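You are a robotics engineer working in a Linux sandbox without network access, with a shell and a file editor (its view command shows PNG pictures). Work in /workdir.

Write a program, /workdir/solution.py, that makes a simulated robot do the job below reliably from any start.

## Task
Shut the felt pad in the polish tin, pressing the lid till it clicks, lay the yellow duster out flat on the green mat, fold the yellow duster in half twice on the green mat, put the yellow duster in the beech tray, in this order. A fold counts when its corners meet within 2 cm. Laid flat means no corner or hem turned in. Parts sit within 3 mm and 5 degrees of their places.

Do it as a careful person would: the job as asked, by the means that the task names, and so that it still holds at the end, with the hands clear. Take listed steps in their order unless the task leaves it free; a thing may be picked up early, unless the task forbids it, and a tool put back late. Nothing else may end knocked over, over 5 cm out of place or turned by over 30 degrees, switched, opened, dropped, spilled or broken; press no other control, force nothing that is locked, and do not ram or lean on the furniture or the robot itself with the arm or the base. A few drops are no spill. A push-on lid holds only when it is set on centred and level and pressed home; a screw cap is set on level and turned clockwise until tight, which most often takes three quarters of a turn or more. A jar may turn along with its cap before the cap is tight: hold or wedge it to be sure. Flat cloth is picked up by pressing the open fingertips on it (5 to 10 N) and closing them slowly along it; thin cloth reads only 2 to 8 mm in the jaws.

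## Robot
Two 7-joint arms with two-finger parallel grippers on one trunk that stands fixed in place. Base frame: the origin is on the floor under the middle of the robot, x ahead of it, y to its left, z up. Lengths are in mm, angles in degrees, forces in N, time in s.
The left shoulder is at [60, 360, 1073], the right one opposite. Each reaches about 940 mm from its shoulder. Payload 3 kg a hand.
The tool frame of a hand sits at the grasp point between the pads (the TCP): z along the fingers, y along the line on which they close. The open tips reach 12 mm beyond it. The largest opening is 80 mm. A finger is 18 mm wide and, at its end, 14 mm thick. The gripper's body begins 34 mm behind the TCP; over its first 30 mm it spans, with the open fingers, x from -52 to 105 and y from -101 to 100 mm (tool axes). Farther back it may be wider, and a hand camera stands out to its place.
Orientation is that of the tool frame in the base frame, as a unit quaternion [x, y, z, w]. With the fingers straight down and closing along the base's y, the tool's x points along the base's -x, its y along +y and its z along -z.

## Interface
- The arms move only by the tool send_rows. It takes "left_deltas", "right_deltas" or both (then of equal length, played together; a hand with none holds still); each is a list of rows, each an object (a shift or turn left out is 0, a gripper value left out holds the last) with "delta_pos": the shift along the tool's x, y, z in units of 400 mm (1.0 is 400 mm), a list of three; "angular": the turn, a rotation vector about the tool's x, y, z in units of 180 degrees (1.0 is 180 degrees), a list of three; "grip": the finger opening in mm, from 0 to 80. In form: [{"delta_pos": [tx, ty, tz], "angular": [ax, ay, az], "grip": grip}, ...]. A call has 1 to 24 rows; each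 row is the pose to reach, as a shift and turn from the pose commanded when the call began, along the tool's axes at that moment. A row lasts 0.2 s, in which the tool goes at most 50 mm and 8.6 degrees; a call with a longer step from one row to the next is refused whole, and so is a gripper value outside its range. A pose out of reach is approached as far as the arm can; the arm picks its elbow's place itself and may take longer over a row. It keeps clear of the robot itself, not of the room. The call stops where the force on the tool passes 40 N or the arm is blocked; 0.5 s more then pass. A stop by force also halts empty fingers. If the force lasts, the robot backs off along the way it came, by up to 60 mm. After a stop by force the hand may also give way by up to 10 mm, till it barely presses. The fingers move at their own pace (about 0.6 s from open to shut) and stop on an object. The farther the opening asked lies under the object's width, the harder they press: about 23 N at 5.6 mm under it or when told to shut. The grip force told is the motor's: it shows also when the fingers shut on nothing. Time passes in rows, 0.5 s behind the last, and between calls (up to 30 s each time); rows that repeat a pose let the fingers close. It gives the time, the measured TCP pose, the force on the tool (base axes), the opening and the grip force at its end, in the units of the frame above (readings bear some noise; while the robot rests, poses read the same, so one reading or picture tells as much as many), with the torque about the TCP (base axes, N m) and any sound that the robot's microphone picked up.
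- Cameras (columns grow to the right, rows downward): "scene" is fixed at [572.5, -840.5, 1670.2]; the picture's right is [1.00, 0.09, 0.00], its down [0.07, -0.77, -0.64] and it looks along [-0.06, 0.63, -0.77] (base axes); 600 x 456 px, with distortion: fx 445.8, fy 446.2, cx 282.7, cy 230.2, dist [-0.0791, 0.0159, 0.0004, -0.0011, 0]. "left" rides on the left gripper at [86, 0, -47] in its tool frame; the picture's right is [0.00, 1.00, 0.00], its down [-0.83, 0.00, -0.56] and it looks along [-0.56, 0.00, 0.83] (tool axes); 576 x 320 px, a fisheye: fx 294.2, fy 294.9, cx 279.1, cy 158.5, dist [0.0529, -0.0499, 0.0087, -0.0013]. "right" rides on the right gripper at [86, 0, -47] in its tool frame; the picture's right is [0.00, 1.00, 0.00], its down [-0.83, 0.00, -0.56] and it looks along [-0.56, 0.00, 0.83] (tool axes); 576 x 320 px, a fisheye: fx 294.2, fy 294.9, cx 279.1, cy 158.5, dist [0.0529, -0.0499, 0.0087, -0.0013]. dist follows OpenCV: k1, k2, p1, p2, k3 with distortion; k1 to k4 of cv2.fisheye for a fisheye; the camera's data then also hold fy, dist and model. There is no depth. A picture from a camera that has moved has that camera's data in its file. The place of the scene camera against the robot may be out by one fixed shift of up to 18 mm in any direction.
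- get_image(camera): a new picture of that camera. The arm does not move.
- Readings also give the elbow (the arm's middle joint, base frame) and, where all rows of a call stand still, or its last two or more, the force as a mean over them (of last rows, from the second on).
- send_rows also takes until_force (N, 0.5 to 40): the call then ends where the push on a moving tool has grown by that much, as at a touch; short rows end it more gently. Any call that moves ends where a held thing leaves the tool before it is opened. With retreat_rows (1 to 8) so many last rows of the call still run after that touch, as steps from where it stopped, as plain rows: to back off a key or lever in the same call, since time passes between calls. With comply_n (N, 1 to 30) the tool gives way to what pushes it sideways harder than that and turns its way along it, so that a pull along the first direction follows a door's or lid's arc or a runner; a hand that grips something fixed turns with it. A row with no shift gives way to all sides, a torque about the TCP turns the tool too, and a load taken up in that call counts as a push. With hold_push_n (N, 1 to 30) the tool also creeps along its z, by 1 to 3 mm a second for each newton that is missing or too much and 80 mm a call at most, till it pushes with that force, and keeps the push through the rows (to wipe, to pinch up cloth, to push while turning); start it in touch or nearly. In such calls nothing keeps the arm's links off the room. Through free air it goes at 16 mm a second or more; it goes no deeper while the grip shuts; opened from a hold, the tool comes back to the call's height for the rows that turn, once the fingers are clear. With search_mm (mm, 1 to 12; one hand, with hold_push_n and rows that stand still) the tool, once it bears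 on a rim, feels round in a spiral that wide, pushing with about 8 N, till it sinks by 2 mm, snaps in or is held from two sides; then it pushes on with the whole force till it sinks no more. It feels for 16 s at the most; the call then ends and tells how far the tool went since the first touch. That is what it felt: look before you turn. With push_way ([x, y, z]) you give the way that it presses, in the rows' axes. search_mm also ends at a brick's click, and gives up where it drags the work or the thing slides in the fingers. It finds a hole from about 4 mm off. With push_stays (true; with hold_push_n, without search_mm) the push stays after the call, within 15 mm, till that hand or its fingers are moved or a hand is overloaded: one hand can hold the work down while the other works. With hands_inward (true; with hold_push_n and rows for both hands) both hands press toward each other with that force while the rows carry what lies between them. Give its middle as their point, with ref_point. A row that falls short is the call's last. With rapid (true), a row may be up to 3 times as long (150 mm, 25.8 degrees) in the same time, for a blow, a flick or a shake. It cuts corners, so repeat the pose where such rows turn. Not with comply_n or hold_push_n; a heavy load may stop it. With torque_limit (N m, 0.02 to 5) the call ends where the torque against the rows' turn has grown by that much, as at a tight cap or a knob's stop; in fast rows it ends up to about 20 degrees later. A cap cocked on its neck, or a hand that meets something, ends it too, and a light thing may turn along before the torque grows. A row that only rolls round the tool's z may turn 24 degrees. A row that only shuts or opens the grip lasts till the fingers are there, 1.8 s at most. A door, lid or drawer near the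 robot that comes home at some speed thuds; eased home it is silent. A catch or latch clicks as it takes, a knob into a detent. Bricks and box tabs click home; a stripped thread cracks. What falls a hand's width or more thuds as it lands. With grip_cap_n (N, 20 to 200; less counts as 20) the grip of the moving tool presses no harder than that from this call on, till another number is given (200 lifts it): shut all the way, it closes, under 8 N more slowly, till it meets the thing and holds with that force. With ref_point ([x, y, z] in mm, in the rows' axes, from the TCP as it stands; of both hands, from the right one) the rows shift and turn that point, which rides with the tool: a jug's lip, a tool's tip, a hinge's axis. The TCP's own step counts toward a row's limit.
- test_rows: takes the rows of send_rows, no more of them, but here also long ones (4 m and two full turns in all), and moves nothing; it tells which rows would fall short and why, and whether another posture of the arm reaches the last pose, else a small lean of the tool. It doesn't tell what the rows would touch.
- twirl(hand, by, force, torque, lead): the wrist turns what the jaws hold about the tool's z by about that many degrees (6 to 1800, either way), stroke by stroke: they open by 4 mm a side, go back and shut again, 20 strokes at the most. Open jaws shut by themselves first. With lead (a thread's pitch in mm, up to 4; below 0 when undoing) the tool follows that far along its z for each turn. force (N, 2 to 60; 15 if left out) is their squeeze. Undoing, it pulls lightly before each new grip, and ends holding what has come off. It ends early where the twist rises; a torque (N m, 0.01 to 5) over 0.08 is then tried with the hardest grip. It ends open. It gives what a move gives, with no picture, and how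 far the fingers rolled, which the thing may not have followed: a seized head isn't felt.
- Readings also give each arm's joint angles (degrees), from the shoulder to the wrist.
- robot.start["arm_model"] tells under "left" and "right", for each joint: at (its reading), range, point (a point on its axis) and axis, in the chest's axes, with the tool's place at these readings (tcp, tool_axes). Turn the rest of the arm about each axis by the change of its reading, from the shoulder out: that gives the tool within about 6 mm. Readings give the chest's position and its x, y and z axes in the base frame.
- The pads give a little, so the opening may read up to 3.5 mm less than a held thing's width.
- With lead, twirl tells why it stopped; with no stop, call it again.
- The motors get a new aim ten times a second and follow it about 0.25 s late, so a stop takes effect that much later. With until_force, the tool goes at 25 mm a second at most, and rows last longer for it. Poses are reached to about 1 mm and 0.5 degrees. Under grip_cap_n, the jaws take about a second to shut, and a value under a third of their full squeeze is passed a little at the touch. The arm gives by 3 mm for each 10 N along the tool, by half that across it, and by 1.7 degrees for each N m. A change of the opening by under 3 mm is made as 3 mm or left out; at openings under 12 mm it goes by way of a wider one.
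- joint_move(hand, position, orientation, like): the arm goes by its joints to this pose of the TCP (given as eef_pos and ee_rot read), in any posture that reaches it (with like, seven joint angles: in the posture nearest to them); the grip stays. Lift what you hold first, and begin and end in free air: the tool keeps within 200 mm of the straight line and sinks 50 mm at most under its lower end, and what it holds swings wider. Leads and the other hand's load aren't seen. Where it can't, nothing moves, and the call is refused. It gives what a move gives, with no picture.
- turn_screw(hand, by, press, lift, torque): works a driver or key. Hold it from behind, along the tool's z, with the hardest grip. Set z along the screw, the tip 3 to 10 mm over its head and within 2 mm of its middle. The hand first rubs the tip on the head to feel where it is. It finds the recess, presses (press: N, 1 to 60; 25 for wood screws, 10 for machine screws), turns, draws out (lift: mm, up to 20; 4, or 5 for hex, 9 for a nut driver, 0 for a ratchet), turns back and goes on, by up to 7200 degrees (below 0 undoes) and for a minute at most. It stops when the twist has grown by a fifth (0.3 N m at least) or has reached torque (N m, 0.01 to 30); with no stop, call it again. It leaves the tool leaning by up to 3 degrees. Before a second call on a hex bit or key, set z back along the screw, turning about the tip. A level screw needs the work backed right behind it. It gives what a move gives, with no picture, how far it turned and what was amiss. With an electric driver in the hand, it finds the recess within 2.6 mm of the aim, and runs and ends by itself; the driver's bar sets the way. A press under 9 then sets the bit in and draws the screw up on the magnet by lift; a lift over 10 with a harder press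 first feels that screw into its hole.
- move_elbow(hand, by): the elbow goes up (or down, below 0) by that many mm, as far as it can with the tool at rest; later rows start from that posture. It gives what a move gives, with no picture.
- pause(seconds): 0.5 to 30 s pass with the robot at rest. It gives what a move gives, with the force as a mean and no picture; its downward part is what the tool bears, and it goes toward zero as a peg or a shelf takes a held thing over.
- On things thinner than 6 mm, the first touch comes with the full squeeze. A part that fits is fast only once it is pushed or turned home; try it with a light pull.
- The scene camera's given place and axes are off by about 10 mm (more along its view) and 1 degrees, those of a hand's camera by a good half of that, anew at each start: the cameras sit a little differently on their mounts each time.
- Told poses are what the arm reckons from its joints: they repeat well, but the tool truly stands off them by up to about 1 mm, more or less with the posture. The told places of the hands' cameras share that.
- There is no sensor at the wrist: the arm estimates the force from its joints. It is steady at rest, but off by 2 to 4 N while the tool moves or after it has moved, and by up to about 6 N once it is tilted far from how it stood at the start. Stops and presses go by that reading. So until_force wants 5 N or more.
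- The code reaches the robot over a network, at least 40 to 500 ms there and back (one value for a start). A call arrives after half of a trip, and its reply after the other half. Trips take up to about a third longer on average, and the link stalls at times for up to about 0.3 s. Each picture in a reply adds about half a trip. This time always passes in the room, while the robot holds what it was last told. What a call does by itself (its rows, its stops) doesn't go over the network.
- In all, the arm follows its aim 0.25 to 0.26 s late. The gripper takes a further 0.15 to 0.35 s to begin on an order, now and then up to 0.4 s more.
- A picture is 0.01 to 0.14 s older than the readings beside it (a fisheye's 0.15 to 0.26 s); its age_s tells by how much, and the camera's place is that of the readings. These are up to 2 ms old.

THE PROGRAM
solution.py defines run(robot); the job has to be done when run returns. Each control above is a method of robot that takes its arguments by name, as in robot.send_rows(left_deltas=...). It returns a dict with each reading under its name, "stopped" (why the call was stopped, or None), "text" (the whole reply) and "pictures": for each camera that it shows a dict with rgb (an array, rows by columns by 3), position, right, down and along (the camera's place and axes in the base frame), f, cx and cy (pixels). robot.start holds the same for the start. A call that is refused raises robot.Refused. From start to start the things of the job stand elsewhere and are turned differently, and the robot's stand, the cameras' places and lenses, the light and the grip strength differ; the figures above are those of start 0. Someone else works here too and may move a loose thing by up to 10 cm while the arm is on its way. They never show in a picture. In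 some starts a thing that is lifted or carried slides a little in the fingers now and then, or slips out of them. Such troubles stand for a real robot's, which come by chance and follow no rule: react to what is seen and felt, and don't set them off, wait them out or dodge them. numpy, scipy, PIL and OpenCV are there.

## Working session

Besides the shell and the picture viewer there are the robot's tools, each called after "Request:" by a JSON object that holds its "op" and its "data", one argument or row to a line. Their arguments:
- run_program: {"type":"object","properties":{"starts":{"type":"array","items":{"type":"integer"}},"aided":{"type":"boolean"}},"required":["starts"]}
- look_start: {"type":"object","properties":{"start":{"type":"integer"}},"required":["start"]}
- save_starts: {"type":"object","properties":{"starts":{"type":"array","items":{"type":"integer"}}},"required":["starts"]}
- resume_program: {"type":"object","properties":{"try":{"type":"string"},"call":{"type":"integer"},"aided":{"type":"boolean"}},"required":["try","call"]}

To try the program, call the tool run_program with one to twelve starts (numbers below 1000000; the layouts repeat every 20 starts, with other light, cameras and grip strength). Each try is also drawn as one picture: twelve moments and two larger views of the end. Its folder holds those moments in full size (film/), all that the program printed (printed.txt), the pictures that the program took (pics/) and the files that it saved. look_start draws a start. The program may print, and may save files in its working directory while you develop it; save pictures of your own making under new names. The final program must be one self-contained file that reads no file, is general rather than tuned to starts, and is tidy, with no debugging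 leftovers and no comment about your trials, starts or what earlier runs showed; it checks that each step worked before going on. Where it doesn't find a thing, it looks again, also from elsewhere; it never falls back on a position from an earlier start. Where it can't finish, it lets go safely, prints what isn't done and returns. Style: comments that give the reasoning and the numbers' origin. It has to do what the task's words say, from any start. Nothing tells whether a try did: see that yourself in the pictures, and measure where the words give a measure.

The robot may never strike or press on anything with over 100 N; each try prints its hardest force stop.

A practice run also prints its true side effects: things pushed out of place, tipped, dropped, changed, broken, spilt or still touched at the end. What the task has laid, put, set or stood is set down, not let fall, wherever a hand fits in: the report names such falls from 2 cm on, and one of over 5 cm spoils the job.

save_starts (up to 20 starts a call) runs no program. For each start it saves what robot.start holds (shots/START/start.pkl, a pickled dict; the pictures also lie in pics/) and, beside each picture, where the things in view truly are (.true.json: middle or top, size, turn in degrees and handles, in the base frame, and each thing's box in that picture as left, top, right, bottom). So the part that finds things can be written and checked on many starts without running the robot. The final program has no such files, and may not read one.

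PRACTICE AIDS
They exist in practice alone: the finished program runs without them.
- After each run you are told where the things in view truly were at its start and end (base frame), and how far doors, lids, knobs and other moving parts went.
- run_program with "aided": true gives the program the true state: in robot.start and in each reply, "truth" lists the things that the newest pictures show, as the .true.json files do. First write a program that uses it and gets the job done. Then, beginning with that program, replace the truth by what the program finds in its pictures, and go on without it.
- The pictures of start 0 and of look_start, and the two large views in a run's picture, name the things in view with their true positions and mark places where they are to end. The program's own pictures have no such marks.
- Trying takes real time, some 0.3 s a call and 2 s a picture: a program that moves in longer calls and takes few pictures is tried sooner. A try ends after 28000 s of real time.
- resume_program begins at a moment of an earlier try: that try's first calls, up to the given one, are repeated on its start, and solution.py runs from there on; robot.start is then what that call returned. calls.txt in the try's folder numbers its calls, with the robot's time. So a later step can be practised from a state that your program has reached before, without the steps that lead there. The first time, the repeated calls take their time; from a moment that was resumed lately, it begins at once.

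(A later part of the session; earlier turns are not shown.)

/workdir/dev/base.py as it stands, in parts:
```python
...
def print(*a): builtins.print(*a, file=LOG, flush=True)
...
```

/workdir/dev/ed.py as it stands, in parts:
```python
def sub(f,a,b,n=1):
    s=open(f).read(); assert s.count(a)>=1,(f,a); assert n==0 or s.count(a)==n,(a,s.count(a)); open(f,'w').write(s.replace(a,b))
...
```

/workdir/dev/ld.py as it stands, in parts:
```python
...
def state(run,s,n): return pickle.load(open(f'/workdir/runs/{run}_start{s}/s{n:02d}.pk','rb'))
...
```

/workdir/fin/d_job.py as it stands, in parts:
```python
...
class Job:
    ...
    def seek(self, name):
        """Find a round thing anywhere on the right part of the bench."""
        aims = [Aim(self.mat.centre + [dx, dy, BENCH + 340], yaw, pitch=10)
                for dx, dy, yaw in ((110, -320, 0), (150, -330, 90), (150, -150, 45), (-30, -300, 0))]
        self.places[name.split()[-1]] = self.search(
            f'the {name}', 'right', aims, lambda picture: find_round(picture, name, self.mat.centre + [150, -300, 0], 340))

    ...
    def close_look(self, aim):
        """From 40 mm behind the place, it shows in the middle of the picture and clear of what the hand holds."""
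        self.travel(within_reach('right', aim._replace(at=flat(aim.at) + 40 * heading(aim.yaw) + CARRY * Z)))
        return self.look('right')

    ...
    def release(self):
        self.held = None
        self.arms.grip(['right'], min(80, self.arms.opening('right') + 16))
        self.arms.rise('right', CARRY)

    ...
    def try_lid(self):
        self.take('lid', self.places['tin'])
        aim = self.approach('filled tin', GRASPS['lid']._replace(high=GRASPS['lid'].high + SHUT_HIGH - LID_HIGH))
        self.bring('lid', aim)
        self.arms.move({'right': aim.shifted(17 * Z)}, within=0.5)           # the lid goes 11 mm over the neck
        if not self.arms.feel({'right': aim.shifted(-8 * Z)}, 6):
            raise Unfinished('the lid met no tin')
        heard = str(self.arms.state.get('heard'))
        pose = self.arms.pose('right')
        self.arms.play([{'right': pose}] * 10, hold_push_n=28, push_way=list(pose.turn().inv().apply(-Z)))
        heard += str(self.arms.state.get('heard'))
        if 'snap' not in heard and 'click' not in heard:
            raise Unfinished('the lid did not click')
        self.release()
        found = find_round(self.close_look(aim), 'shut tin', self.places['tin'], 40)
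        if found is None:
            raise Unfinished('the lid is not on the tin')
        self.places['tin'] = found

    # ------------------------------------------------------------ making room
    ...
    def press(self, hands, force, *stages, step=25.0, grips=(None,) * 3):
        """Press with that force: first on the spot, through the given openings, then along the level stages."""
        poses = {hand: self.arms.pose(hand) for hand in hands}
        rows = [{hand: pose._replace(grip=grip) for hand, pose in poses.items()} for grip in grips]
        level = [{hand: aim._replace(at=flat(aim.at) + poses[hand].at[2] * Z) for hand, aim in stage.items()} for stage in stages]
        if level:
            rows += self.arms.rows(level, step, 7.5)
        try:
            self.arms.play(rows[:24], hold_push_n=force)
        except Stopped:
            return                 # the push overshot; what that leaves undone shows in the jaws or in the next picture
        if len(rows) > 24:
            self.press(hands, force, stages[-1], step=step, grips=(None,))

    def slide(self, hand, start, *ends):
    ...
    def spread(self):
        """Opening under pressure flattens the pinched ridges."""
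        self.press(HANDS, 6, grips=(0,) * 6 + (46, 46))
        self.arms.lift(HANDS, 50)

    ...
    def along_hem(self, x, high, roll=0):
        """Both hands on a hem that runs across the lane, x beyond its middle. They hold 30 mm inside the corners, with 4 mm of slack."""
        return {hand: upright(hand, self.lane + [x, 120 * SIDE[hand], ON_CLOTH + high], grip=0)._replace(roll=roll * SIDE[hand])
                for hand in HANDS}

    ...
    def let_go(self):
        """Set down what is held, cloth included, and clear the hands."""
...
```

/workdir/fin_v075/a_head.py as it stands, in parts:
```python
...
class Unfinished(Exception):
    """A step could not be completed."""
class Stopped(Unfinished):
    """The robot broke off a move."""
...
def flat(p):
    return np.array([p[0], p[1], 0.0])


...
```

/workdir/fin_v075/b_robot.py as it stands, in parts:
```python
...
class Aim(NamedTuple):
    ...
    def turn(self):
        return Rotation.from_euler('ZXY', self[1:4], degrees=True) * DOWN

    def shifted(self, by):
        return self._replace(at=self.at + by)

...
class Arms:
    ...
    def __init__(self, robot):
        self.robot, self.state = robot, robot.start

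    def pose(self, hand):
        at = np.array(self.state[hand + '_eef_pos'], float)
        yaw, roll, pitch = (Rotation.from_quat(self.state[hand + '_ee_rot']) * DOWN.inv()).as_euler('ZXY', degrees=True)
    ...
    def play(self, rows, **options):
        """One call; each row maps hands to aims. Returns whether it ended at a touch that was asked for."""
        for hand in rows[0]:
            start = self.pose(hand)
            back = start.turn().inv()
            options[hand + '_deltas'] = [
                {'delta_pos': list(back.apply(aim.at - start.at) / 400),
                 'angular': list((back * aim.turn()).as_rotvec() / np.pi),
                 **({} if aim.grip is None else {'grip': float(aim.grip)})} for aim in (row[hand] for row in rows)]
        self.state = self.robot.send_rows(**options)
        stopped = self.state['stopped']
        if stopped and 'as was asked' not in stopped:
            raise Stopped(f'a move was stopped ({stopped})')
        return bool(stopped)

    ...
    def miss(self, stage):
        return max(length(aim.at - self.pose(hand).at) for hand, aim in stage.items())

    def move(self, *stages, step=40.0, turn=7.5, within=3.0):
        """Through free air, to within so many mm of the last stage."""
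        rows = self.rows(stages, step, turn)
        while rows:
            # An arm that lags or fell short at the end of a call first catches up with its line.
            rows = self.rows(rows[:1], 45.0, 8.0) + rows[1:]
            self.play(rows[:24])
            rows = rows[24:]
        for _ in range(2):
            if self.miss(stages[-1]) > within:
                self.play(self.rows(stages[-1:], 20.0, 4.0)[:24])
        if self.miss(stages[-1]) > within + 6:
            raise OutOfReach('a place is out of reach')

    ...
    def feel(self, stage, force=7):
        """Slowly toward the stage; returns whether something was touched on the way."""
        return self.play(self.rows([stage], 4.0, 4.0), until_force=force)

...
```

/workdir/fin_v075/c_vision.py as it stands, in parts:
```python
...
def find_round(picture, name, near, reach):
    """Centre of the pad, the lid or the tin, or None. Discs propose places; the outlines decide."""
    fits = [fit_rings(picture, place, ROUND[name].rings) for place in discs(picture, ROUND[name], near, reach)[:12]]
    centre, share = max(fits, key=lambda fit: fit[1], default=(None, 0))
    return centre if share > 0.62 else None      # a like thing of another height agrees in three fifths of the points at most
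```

Request:
{"op": "resume_program", "data": {
  "try": "084_start336",
  "call": 88,
  "aided": false
}}

```text
start 336: the program ran to its end; ended at 107 s after 0 calls; force stops 1, the hardest at 40 N; side effects: pk lid is still touched; picture: runs/085_start336/film.png
truly, at the start (base frame, mm): polish tin middle [648.0, -215.0, 760.0], turned -13.0 degrees; felt pad middle [780.0, -264.0, 749.0], turned -86.0 degrees; red tin lid middle [673.0, -340.0, 748.0], turned -44.0 degrees; yellow duster middle [518.0, 285.0, 759.0], its own corners [[402.0, 223.0, 741.0], [348.0, 291.0, 741.0], [641.0, 346.0, 773.0], [689.0, 275.0, 761.0]], 37% lying open; green mat top [538.0, 0.0, 740.0], turned -90.0 degrees; beech tray top [455.0, -246.0, 746.0], turned -99.0 degrees; beech tray middle [455.0, -246.0, 753.0], turned -99.0 degrees; polished walnut board middle [659.0, 307.0, 750.0], turned -94.0 degrees; raised ash panel middle [633.0, 485.0, 808.0], turned -90.0 degrees; raised ash panel middle [563.0, 485.0, 808.0], turned -90.0 degrees; oak end rail middle [418.0, 460.0, 750.0], turned -91.0 degrees
truly, at the end (base frame, mm): polish tin middle [650.0, -214.0, 760.0], turned -12.0 degrees; felt pad middle [650.0, -213.0, 770.0], turned -78.0 degrees; red tin lid middle [650.0, -214.0, 778.0], turned -40.0 degrees; yellow duster middle [518.0, 285.0, 759.0], its own corners [[402.0, 223.0, 741.0], [348.0, 291.0, 741.0], [641.0, 346.0, 773.0], [689.0, 275.0, 761.0]], 37% lying open; green mat top [538.0, 0.0, 740.0], turned -90.0 degrees; beech tray top [455.0, -246.0, 746.0], turned -99.0 degrees; beech tray middle [455.0, -246.0, 753.0], turned -99.0 degrees; raised ash panel middle [563.0, 485.0, 808.0], turned -90.0 degrees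; raised ash panel middle [633.0, 485.0, 808.0], turned -90.0 degrees; oak end rail middle [418.0, 460.0, 750.0], turned -91.0 degrees; oak double grooved rail middle [418.0, 530.0, 750.0], turned -88.0 degrees; polished walnut board middle [659.0, 307.0, 750.0], turned -94.0 degrees; oak end rail middle [418.0, 600.0, 750.0], turned -85.0 degrees
time: 107.3 | right_eef_pos: [650.0, -215.5, 781.9] | right_ee_rot: [-0.525, 0.851, 0.001, 0.003] | right_contact_force: [-0.3, -1.7, 0.4] | right_mean force: [-5.56, -3.36, 21.17] | right_moment: [0.08, 0.05, 0.02] | right_opening: 57.2 | right_grasp_force: 23.4 | right_joint angles: [-8.0, 39.0, 21.3, 112.5, -24.7, 32.5, -33.5] | stops so far: 1, the hardest at 40 N | stopped in row 9 (right hand): the force on the tool passed its limit at 40 N (the readings are from after the stop); the commanded pose is now the measured one
heard: None
```

Request:
{"op": "resume_program", "data": {
  "try": "084_start340",
  "call": 93,
  "aided": false
}}

```text
start 340: the program ran to its end; ended at 106 s after 0 calls; force stops 1, the hardest at 40 N; side effects: pk lid is still touched; picture: runs/086_start340/film.png
truly, at the start (base frame, mm): polish tin middle [829.0, -361.0, 760.0], turned -110.0 degrees; felt pad middle [713.0, -320.0, 749.0], turned -162.0 degrees; red tin lid middle [707.0, -504.0, 748.0], turned 170.0 degrees; yellow duster middle [519.0, 266.0, 761.0], its own corners [[399.0, 205.0, 761.0], [348.0, 266.0, 761.0], [641.0, 329.0, 749.0], [691.0, 262.0, 761.0]], 37% lying open; green mat top [538.0, -50.0, 740.0], turned -90.0 degrees; beech tray top [441.0, -396.0, 746.0], turned -89.0 degrees; beech tray middle [441.0, -396.0, 753.0], turned -89.0 degrees; polished walnut board middle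 [527.0, 191.0, 750.0], turned -87.0 degrees
truly, at the end (base frame, mm): polish tin middle [832.0, -361.0, 760.0], turned -109.0 degrees; felt pad middle [832.0, -360.0, 770.0], turned -166.0 degrees; red tin lid middle [832.0, -361.0, 778.0], turned 174.0 degrees; yellow duster middle [519.0, 266.0, 761.0], its own corners [[399.0, 205.0, 761.0], [348.0, 266.0, 761.0], [641.0, 329.0, 749.0], [691.0, 262.0, 761.0]], 37% lying open; green mat top [538.0, -50.0, 740.0], turned -90.0 degrees; beech tray top [441.0, -396.0, 746.0], turned -89.0 degrees; raised ash panel middle [563.0, 435.0, 808.0], turned -90.0 degrees; raised ash panel middle [633.0, 435.0, 808.0], turned -90.0 degrees; oak end rail middle [418.0, 410.0, 750.0], turned -91.0 degrees; oak double grooved rail middle [418.0, 480.0, 750.0], turned -88.0 degrees; polished walnut board middle [527.0, 191.0, 750.0], turned -87.0 degrees; oak end rail middle [418.0, 550.0, 750.0], turned -85.0 degrees; beech tray middle [441.0, -396.0, 753.0], turned -89.0 degrees
time: 106.1 | right_eef_pos: [831.8, -361.3, 784.0] | right_ee_rot: [-0.171, 0.985, -0.002, 0.006] | right_contact_force: [0.1, 0.4, 2.1] | right_mean force: [-1.82, 0.68, 10.9] | right_moment: [-0.14, 0.06, -0.01] | right_opening: 57.0 | right_grasp_force: 24.1 | right_joint angles: [-8.1, 64.1, 13.0, 61.3, -14.3, 55.3, -13.8] | heard: snap | stops so far: 1, the hardest at 40 N | stopped in row 4 (right hand): the force on the tool passed its limit at 40 N (the readings are from after the stop); the commanded pose is now the measured one
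heard: snap
```

```bash
cd /workdir; grep -h "stopped" runs/0*/log.txt | grep -v "as was asked" | sed -E 's/^#[0-9]+ t=[0-9.]+ ([^ ]+) .*(stopped[^;(]*\([a-z ]*\):? ?[^;(]{0,70}).*/\1 \2/; s/row [0-9]+/row N/' | cut -c1-170 | sort | uniq -c | sort -rn | head -20; echo; grep -h "snap" runs/0*/log.txt | grep -o "until_force': [0-9]*\|hold_push_n': [0-9]*" | sort | uniq -c; grep -rh -i "snap" runs/00*/printed.txt runs/01*/printed.txt 2>/dev/null | cut -c1-200 | head -8
```

```text
     10 STOPPED stopped in row N (right hand): the force on the tool passed its limit at 40 N (the readings are from after the stop); the commanded pose is now the measured one
      9 close_look/travel stopped in row N (right hand): the held thing left the tool
      6 STOPPED stopped in row N (left hand): the force on the tool passed its limit at 40 N (the readings are from after the stop); the commanded pose is now the measured one
      2 _probe/press stopped in row N (right hand): the force on the tool passed its limit at 40 N 
      1 stopped in row 
      1 pinch/press stopped in row N (right hand): the force on the tool passed its limit at 40 N 
      1 pinch/land stopped in row N (right hand): the force on the tool passed its limit at 52 N 
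      1 pinch/land stopped in row N (right hand): the force on the tool passed its limit at 40 N 
      1 lay_flat/fetch_duster stopped in row N (left hand): the force on the tool passed its limit at 44 N 
      1 lay_flat/fetch_duster stopped in row N (left hand): the force on the tool passed its limit at 42 N 
      1 lay_flat stopped in row N (right hand): the force on the tool passed its limit at 40 N 
      1 STOPPED stopped in row N (right hand): the force on the tool passed its limit at 49 N (the readings are from after the stop); the commanded pose is now the measured one
      1 STOPPED stopped in row N (right hand): the force on the tool passed its limit at 46 N (the readings are from after the stop); the commanded pose is now the measured one
      1 STOPPED stopped in row N (right hand): the force on the tool passed its limit at 45 N (the readings are from after the stop); the commanded pose is now the measured one
      1 STOPPED stopped in row N (left hand): the arm was blocked (hand on the other arm); the commanded pose is now the measured one

    115 hold_push_n': 28
      7 until_force': 6
```

```bash
cd /workdir; python - <<'E'
exec(open('/workdir/dev/ed.py').read())
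sub(B,'''        self.robot, self.state = robot, robot.start

    def pose''','''        self.robot, self.state = robot, robot.start
        self.heard = ''            # the sounds since this was last cleared

    def pose''')
sub(B,'''Returns whether it ended at a touch that was asked for."""''','''Returns whether a force ended it; any other stop is an error."""''')
sub(B,'''        stopped = self.state['stopped']
        if stopped and 'as was asked' not in stopped:
''','''        self.heard += self.state.get('heard') or ''
        stopped = self.state['stopped']
        if stopped and 'the force on the tool' not in stopped:
''')
sub(B,'''        rows = self.rows(stages, step, turn)
        while rows:
            # An arm that lags or fell short at the end of a call first catches up with its line.
            rows = self.rows(rows[:1], 45.0, 8.0) + rows[1:]
            self.play(rows[:24])
            rows = rows[24:]
''','''        rows, care = self.rows(stages, step, turn), {}
        while rows:
            # An arm that lags or fell short at the end of a call first catches up with its line.
            rows = self.rows(rows[:1], 45.0, 8.0) + rows[1:]
            if not self.play(rows[:24], **care):
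                rows = rows[24:]
            elif care:
                raise Stopped('something is in the way')
            else:
                # A mere graze can trip the force limit, so the rest of the way is tried once more, by feel.
                rows, care = rows[np.argmin([self.miss(row) for row in rows[:24]]):], {'until_force': 20}
''')
sub(J,'''        try:
            self.arms.play(rows[:24], hold_push_n=force)
        except Stopped:
            return                 # the push overshot; what that leaves undone shows in the jaws or in the next picture
        if len(rows) > 24:
''','''        # If the push overshoots and ends the call, what is left undone shows in the jaws or in the next picture.
        if not self.arms.play(rows[:24], hold_push_n=force) and len(rows) > 24:
''')
sub(J,'''        if not self.arms.feel({'right': aim.shifted(-8 * Z)}, 6):
            raise Unfinished('the lid met no tin')
        heard = str(self.arms.state.get('heard'))
        pose = self.arms.pose('right')
        self.arms.play([{'right': pose}] * 10, hold_push_n=28, push_way=list(pose.turn().inv().apply(-Z)))
        heard += str(self.arms.state.get('heard'))
        if 'snap' not in heard and 'click' not in heard:
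            raise Unfinished('the lid did not click')
        self.release()
        found = find_round(self.close_look(aim), 'shut tin', self.places['tin'], 40)
        if found is None:
            raise Unfinished('the lid is not on the tin')
        self.places['tin'] = found
''','''        self.arms.heard = ''
        if not self.arms.feel({'right': aim.shifted(-8 * Z)}, 6):
            raise Unfinished('the lid met no tin')
        for force in (20, 30):     # push fits take up to 30 N, but so near the force limit the lid's jolt can trip it
            pose = self.arms.pose('right')
            self.arms.play([{'right': pose}] * 10, hold_push_n=force, push_way=list(pose.turn().inv().apply(-Z)))
            if 'snap' in self.arms.heard or 'click' in self.arms.heard:
                break
        else:
            raise Unfinished('the lid did not click')
        self.release()
        found = find_round(self.close_look(aim), 'shut tin', self.places['tin'], 40)
        if found is None:
            self.seek('shut tin')
        else:
            self.places['tin'] = found
''')
E
cat fin/a_head.py fin/b_robot.py fin/c_vision.py fin/d_job.py > solution.py; cat >> solution.py <<'E'

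def run(robot):
    job = Job(robot); arms = job.arms
    job.lane = flat(arms.pose('left').at + arms.pose('right').at) / 2 - 114 * X
    play = arms.play
    def spy(rows, **o):
        r = play(rows, **o); print(len(rows), o.keys(), arms.state['time'], arms.pose('left').at, round(arms.pose('left').roll), arms.state['stopped']); return r
    arms.play = spy
    arms.move(job.along_hem(111, 7, 32), job.along_hem(109, 8), step=8, turn=5, within=8)
    job.spread()
E
```

```text
(no output)
```

Request:
{"op": "resume_program", "data": {
  "try": "081_start325",
  "call": 159,
  "aided": false
}}

```text
start 325: the program crashed; ended at 226 s after 2 calls; force stops 1, the hardest at 40 N; side effects: pk cloth is still touched; picture: runs/087_start325/film.png
truly, at the start (base frame, mm): polish tin middle [670.0, -219.0, 760.0], turned 33.0 degrees; felt pad middle [609.0, -334.0, 749.0], turned -135.0 degrees; red tin lid middle [762.0, -253.0, 748.0], turned 176.0 degrees; yellow duster middle [522.0, 335.0, 763.0], its own corners [[396.0, 284.0, 761.0], [358.0, 348.0, 741.0], [648.0, 390.0, 774.0], [693.0, 316.0, 761.0]], 37% lying open; green mat top [538.0, 50.0, 740.0], turned -90.0 degrees; beech tray top [443.0, -268.0, 746.0], turned -88.0 degrees; beech tray middle [443.0, -268.0, 753.0], turned -88.0 degrees; polished walnut board middle [587.0, 302.0, 750.0], turned -75.0 degrees; raised ash panel middle [633.0, 535.0, 808.0], turned -90.0 degrees; raised ash panel middle [563.0, 535.0, 808.0], turned -90.0 degrees; oak end rail middle [418.0, 510.0, 750.0], turned -91.0 degrees
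truly, at the end (base frame, mm): polish tin middle [671.0, -218.0, 760.0], turned 33.0 degrees; red tin lid middle [671.0, -218.0, 778.0], turned 180.0 degrees; yellow duster middle [551.0, 11.0, 742.0], its own corners [[405.0, 159.0, 741.0], [672.0, 166.0, 744.0], [677.0, -138.0, 768.0], [400.0, -140.0, 741.0]], 92% lying open; green mat top [538.0, 50.0, 740.0], turned -90.0 degrees; beech tray top [442.0, -289.0, 746.0], turned -90.0 degrees; polished walnut board middle [587.0, 314.0, 750.0], turned -78.0 degrees; beech tray middle [442.0, -289.0, 753.0], turned -90.0 degrees; raised ash panel middle [633.0, 535.0, 808.0], turned -90.0 degrees; raised ash panel middle [563.0, 535.0, 808.0], turned -90.0 degrees; oak end rail middle [418.0, 510.0, 750.0], turned -91.0 degrees
11 dict_keys([]) 224.7 [647.6 141.7 760.3] 31 stopped in row 5 (left hand): the force on the tool passed its limit at 40 N (the readings are from after the stop); the commanded pose is now the measured one
7 dict_keys(['until_force']) 225.8 [646.3 139.6 760.4] 31 stopped in row 2 (left hand): the force on the tool changed by as much as was asked; the commanded pose now lies on the row's line, as far along as the tool got
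Traceback (most recent call last):
  File "solution.py", line 1378, in run
    arms.move(job.along_hem(111, 7, 32), job.along_hem(109, 8), step=8, turn=5, within=8)
    ~~~~~~~~~^^^^^^^^^^^^^^^^^^^^^^^^^^^^^^^^^^^^^^^^^^^^^^^^^^^^^^^^^^^^^^^^^^^^^^^^^^^^
  File "solution.py", line 213, in move
    raise Stopped('something is in the way')
<run_path>.Stopped: something is in the way
```

```bash
cd /workdir; python - <<'E'
exec(open('/workdir/dev/ed.py').read())
sub(B,'''                rows, care = rows[np.argmin([self.miss(row) for row in rows[:24]]):], {'until_force': 20}
''','''                reached = np.argmin([self.miss(row) for row in rows[:24]])
                rows, care = rows[reached + 1:] or rows[-1:], {'until_force': 20}
''')
E
cat fin/a_head.py fin/b_robot.py fin/c_vision.py fin/d_job.py > solution.py; cat >> solution.py <<'E'

def run(robot):
    job = Job(robot); arms = job.arms
    job.lane = flat(arms.pose('left').at + arms.pose('right').at) / 2 - 114 * X
    play = arms.play
    def spy(rows, **o):
        r = play(rows, **o); print(len(rows), list(o), arms.state['time'], arms.pose('left').at, round(arms.pose('left').roll), (arms.state['stopped'] or '')[:75]); return r
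    arms.play = spy
    try:
        arms.move(job.along_hem(111, 9.5, 32), job.along_hem(109, 8), step=8, turn=5, within=8)
        job.spread()
    except Unfinished as e:
        print(e); job.let_go()
E
```

```text
(no output)
```

Request:
{"op": "resume_program", "data": {
  "try": "081_start325",
  "call": 159,
  "aided": false
}}

```text
start 325: the program ran to its end; ended at 230 s after 3 calls; force stops 0; side effects: none; picture: runs/088_start325/film.png
truly, at the start (base frame, mm): polish tin middle [670.0, -219.0, 760.0], turned 33.0 degrees; felt pad middle [609.0, -334.0, 749.0], turned -135.0 degrees; red tin lid middle [762.0, -253.0, 748.0], turned 176.0 degrees; yellow duster middle [522.0, 335.0, 763.0], its own corners [[396.0, 284.0, 761.0], [358.0, 348.0, 741.0], [648.0, 390.0, 774.0], [693.0, 316.0, 761.0]], 37% lying open; green mat top [538.0, 50.0, 740.0], turned -90.0 degrees; beech tray top [443.0, -268.0, 746.0], turned -88.0 degrees; beech tray middle [443.0, -268.0, 753.0], turned -88.0 degrees; polished walnut board middle [587.0, 302.0, 750.0], turned -75.0 degrees; raised ash panel middle [633.0, 535.0, 808.0], turned -90.0 degrees; raised ash panel middle [563.0, 535.0, 808.0], turned -90.0 degrees; oak end rail middle [418.0, 510.0, 750.0], turned -91.0 degrees
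truly, at the end (base frame, mm): polish tin middle [671.0, -218.0, 760.0], turned 33.0 degrees; red tin lid middle [671.0, -218.0, 778.0], turned 180.0 degrees; yellow duster middle [553.0, 9.0, 742.0], its own corners [[409.0, 158.0, 741.0], [677.0, 164.0, 741.0], [696.0, -140.0, 741.0], [405.0, -141.0, 741.0]], 92% lying open; green mat top [538.0, 50.0, 740.0], turned -90.0 degrees; polished walnut board middle [587.0, 314.0, 750.0], turned -78.0 degrees; beech tray middle [442.0, -289.0, 753.0], turned -90.0 degrees; raised ash panel middle [633.0, 535.0, 808.0], turned -90.0 degrees; raised ash panel middle [563.0, 535.0, 808.0], turned -90.0 degrees; oak end rail middle [418.0, 510.0, 750.0], turned -91.0 degrees
11 [] 226.0 [646.4 141.  762.1] 0 
8 ['hold_push_n'] 228.9 [647.1 140.8 754.3] 0 
2 [] 230.0 [647.2 141.3 801.4] 0
```

```bash
cd /workdir; sed -i 's/job.along_hem(111, 9.5, 32)/job.along_hem(111, 8.3, 32)/' solution.py
```

```text
(no output)
```

Request:
{"op": "resume_program", "data": {
  "try": "081_start325",
  "call": 159,
  "aided": false
}}

```text
start 325: the program ran to its end; ended at 231 s after 6 calls; force stops 1, the hardest at 40 N; side effects: none; picture: runs/089_start325/film.png
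truly, at the start (base frame, mm): polish tin middle [670.0, -219.0, 760.0], turned 33.0 degrees; felt pad middle [609.0, -334.0, 749.0], turned -135.0 degrees; red tin lid middle [762.0, -253.0, 748.0], turned 176.0 degrees; yellow duster middle [522.0, 335.0, 763.0], its own corners [[396.0, 284.0, 761.0], [358.0, 348.0, 741.0], [648.0, 390.0, 774.0], [693.0, 316.0, 761.0]], 37% lying open; green mat top [538.0, 50.0, 740.0], turned -90.0 degrees; beech tray top [443.0, -268.0, 746.0], turned -88.0 degrees; beech tray middle [443.0, -268.0, 753.0], turned -88.0 degrees; polished walnut board middle [587.0, 302.0, 750.0], turned -75.0 degrees; raised ash panel middle [633.0, 535.0, 808.0], turned -90.0 degrees; raised ash panel middle [563.0, 535.0, 808.0], turned -90.0 degrees; oak end rail middle [418.0, 510.0, 750.0], turned -91.0 degrees
truly, at the end (base frame, mm): polish tin middle [671.0, -218.0, 760.0], turned 33.0 degrees; red tin lid middle [671.0, -218.0, 778.0], turned 180.0 degrees; yellow duster middle [550.0, 12.0, 742.0], its own corners [[400.0, 157.0, 741.0], [689.0, 170.0, 741.0], [691.0, -137.0, 741.0], [402.0, -141.0, 741.0]], 96% lying open; green mat top [538.0, 50.0, 740.0], turned -90.0 degrees; beech tray top [442.0, -289.0, 746.0], turned -90.0 degrees; polished walnut board middle [587.0, 314.0, 750.0], turned -78.0 degrees; beech tray middle [442.0, -289.0, 753.0], turned -90.0 degrees; raised ash panel middle [633.0, 535.0, 808.0], turned -90.0 degrees; raised ash panel middle [563.0, 535.0, 808.0], turned -90.0 degrees; oak end rail middle [418.0, 510.0, 750.0], turned -91.0 degrees
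11 [] 224.7 [647.3 141.7 760.2] 31 stopped in row 5 (left hand): the force on the tool passed its limit at 40 
4 ['until_force'] 225.7 [646.5 144.6 760. ] 29 stopped in row 1 (left hand): the force on the tool changed by as much as w
something is in the way
1 [] 226.6 [646.9 144.2 760. ] 29 
3 [] 229.9 [648.4 144.5 871.3] 29 
3 [] 231.2 [648.7 144.4 871. ] 29
```

```bash
cd /workdir; python - <<'E'
exec(open('/workdir/dev/ed.py').read())
sub(B,'''                # A mere graze can trip the force limit, so the rest of the way is tried once more, by feel.
                reached = np.argmin([self.miss(row) for row in rows[:24]])
                rows, care = rows[reached + 1:] or rows[-1:], {'until_force': 20}
''','''                # A mere graze can trip the force limit. Come up off it, and try the rest of the way once more, by feel.
                rest = rows[np.argmin([self.miss(row) for row in rows[:24]]) + 1:] or rows[-1:]
                self.play([{hand: self.pose(hand).shifted(8 * Z) for hand in rest[0]}])
                rows, care = rest, {'until_force': 20}
''')
E
tail -n 13 solution.py > /tmp/tail.py; cat fin/a_head.py fin/b_robot.py fin/c_vision.py fin/d_job.py /tmp/tail.py > solution.py; python -m py_compile solution.py; head -3 /tmp/tail.py
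```

```text
def run(robot):
    job = Job(robot); arms = job.arms
```

Request:
{"op": "resume_program", "data": {
  "try": "081_start325",
  "call": 159,
  "aided": false
}}

```text
start 325: the program ran to its end; ended at 231 s after 7 calls; force stops 2, the hardest at 40 N; side effects: none; picture: runs/090_start325/film.png
truly, at the start (base frame, mm): polish tin middle [670.0, -219.0, 760.0], turned 33.0 degrees; felt pad middle [609.0, -334.0, 749.0], turned -135.0 degrees; red tin lid middle [762.0, -253.0, 748.0], turned 176.0 degrees; yellow duster middle [522.0, 335.0, 763.0], its own corners [[396.0, 284.0, 761.0], [358.0, 348.0, 741.0], [648.0, 390.0, 774.0], [693.0, 316.0, 761.0]], 37% lying open; green mat top [538.0, 50.0, 740.0], turned -90.0 degrees; beech tray top [443.0, -268.0, 746.0], turned -88.0 degrees; beech tray middle [443.0, -268.0, 753.0], turned -88.0 degrees; polished walnut board middle [587.0, 302.0, 750.0], turned -75.0 degrees; raised ash panel middle [633.0, 535.0, 808.0], turned -90.0 degrees; raised ash panel middle [563.0, 535.0, 808.0], turned -90.0 degrees; oak end rail middle [418.0, 510.0, 750.0], turned -91.0 degrees
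truly, at the end (base frame, mm): polish tin middle [671.0, -218.0, 760.0], turned 33.0 degrees; red tin lid middle [671.0, -218.0, 778.0], turned 180.0 degrees; yellow duster middle [553.0, 12.0, 741.0], its own corners [[403.0, 156.0, 741.0], [683.0, 174.0, 741.0], [709.0, -130.0, 741.0], [404.0, -142.0, 741.0]], 96% lying open; green mat top [538.0, 50.0, 740.0], turned -90.0 degrees; beech tray top [442.0, -289.0, 746.0], turned -90.0 degrees; polished walnut board middle [587.0, 314.0, 750.0], turned -78.0 degrees; beech tray middle [442.0, -289.0, 753.0], turned -90.0 degrees; raised ash panel middle [633.0, 535.0, 808.0], turned -90.0 degrees; raised ash panel middle [563.0, 535.0, 808.0], turned -90.0 degrees; oak end rail middle [418.0, 510.0, 750.0], turned -91.0 degrees
11 [] 224.7 [647.3 141.7 760.2] 31 stopped in row 5 (left hand): the force on the tool passed its limit at 40 
1 [] 225.5 [647.6 142.  767.6] 31 
4 ['until_force'] 226.6 [645.5 143.7 760.3] 30 stopped in row 1 (left hand): the force on the tool passed its limit at 40 
something is in the way
1 [] 227.4 [645.4 143.6 760.3] 30 
3 [] 230.0 [646.7 144.2 870.3] 30 
3 [] 231.2 [646.8 143.5 870.3] 30
```

```bash
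cd /workdir; python - <<'E'
exec(open('/workdir/dev/ed.py').read())
s=open(B).read()
a=s.index("        rows, care = self.rows(stages, step, turn), {}"); b=s.index("        for _ in range(2):\n            if self.miss(stages[-1]) > within:")
s=s[:a]+'''        rows = self.rows(stages, step, turn)
        while rows:
            # An arm that lags or fell short at the end of a call first catches up with its line.
            rows = self.rows(rows[:1], 45.0, 8.0) + rows[1:]
            if self.play(rows[:24]):
                if self.miss(stages[-1]) > within + 6:
                    raise Stopped('something is in the way')
                return             # a touch at the very end, as of fingertips on the cloth, means that the hand is there
            rows = rows[24:]
'''+s[b:]
open(B,'w').write(s)
E
sed -n '/def play/,/def swing/p' fin/b_robot.py; cat fin/a_head.py fin/b_robot.py fin/c_vision.py fin/d_job.py /tmp/tail.py > solution.py
```

```text
    def play(self, rows, **options):
        """One call; each row maps hands to aims. Returns whether a force ended it; any other stop is an error."""
        for hand in rows[0]:
            start = self.pose(hand)
            back = start.turn().inv()
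            options[hand + '_deltas'] = [
                {'delta_pos': list(back.apply(aim.at - start.at) / 400),
                 'angular': list((back * aim.turn()).as_rotvec() / np.pi),
                 **({} if aim.grip is None else {'grip': float(aim.grip)})} for aim in (row[hand] for row in rows)]
        self.state = self.robot.send_rows(**options)
        self.heard += self.state.get('heard') or ''
        stopped = self.state['stopped']
        if stopped and 'the force on the tool' not in stopped:
            raise Stopped(f'a move was stopped ({stopped})')
        return bool(stopped)

    def rows(self, stages, step, turn):
        """Straight lines through the stages, in rows of at most `step` mm and `turn` degrees."""
        rows, last = [], {hand: self.pose(hand) for hand in stages[0]}
        for stage in stages:
            count = int(np.ceil(max(max(length(aim.at - last[hand].at) / step,
                                        length(np.subtract(aim[1:4], last[hand][1:4])) / turn, 1)
                                    for hand, aim in stage.items())))
            rows += [{hand: last[hand].toward(aim, (i + 1) / count) for hand, aim in stage.items()} for i in range(count)]
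            last = stage
        return rows

    def miss(self, stage):
        return max(length(aim.at - self.pose(hand).at) for hand, aim in stage.items())

    def move(self, *stages, step=40.0, turn=7.5, within=3.0):
        """Through free air, to within so many mm of the last stage."""
        rows = self.rows(stages, step, turn)
        while rows:
            # An arm that lags or fell short at the end of a call first catches up with its line.
            rows = self.rows(rows[:1], 45.0, 8.0) + rows[1:]
            if self.play(rows[:24]):
                if self.miss(stages[-1]) > within + 6:
                    raise Stopped('something is in the way')
                return             # a touch at the very end, as of fingertips on the cloth, means that the hand is there
            rows = rows[24:]
        for _ in range(2):
            if self.miss(stages[-1]) > within:
                self.play(self.rows(stages[-1:], 20.0, 4.0)[:24])
        if self.miss(stages[-1]) > within + 6:
            raise OutOfReach('a place is out of reach')

    def swing(self, hand, aim):
```

Request:
{"op": "resume_program", "data": {
  "try": "081_start325",
  "call": 159,
  "aided": false
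}}

```text
start 325: the program ran to its end; ended at 230 s after 4 calls; force stops 1, the hardest at 40 N; side effects: none; picture: runs/091_start325/film.png
truly, at the start (base frame, mm): polish tin middle [670.0, -219.0, 760.0], turned 33.0 degrees; felt pad middle [609.0, -334.0, 749.0], turned -135.0 degrees; red tin lid middle [762.0, -253.0, 748.0], turned 176.0 degrees; yellow duster middle [522.0, 335.0, 763.0], its own corners [[396.0, 284.0, 761.0], [358.0, 348.0, 741.0], [648.0, 390.0, 774.0], [693.0, 316.0, 761.0]], 37% lying open; green mat top [538.0, 50.0, 740.0], turned -90.0 degrees; beech tray top [443.0, -268.0, 746.0], turned -88.0 degrees; beech tray middle [443.0, -268.0, 753.0], turned -88.0 degrees; polished walnut board middle [587.0, 302.0, 750.0], turned -75.0 degrees; raised ash panel middle [633.0, 535.0, 808.0], turned -90.0 degrees; raised ash panel middle [563.0, 535.0, 808.0], turned -90.0 degrees; oak end rail middle [418.0, 510.0, 750.0], turned -91.0 degrees
truly, at the end (base frame, mm): polish tin middle [671.0, -218.0, 760.0], turned 33.0 degrees; red tin lid middle [671.0, -218.0, 778.0], turned 180.0 degrees; yellow duster middle [551.0, 12.0, 742.0], its own corners [[403.0, 156.0, 741.0], [688.0, 169.0, 741.0], [689.0, -137.0, 741.0], [404.0, -142.0, 741.0]], 94% lying open; green mat top [538.0, 50.0, 740.0], turned -90.0 degrees; beech tray top [442.0, -289.0, 746.0], turned -90.0 degrees; polished walnut board middle [587.0, 314.0, 750.0], turned -78.0 degrees; beech tray middle [442.0, -289.0, 753.0], turned -90.0 degrees; raised ash panel middle [633.0, 535.0, 808.0], turned -90.0 degrees; raised ash panel middle [563.0, 535.0, 808.0], turned -90.0 degrees; oak end rail middle [418.0, 510.0, 750.0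], turned -91.0 degrees
11 [] 224.7 [647.3 141.7 760.2] 31 stopped in row 5 (left hand): the force on the tool passed its limit at 40 
8 ['hold_push_n'] 227.5 [646.9 142.3 770.9] 32 
2 [] 228.8 [646.5 141.5 812.4] 31 
1 [] 229.6 [647.7 143.3 820.5] 32
```

```bash
cd /workdir; sh dev/mk.sh fin/a_head.py fin/b_robot.py fin/c_vision.py fin/d_job.py; cp solution.py final_v092.py; tail -3 solution.py
```

```text
                print(f'Could not tidy up: {trouble}.')
            return
    print('Done.')
```

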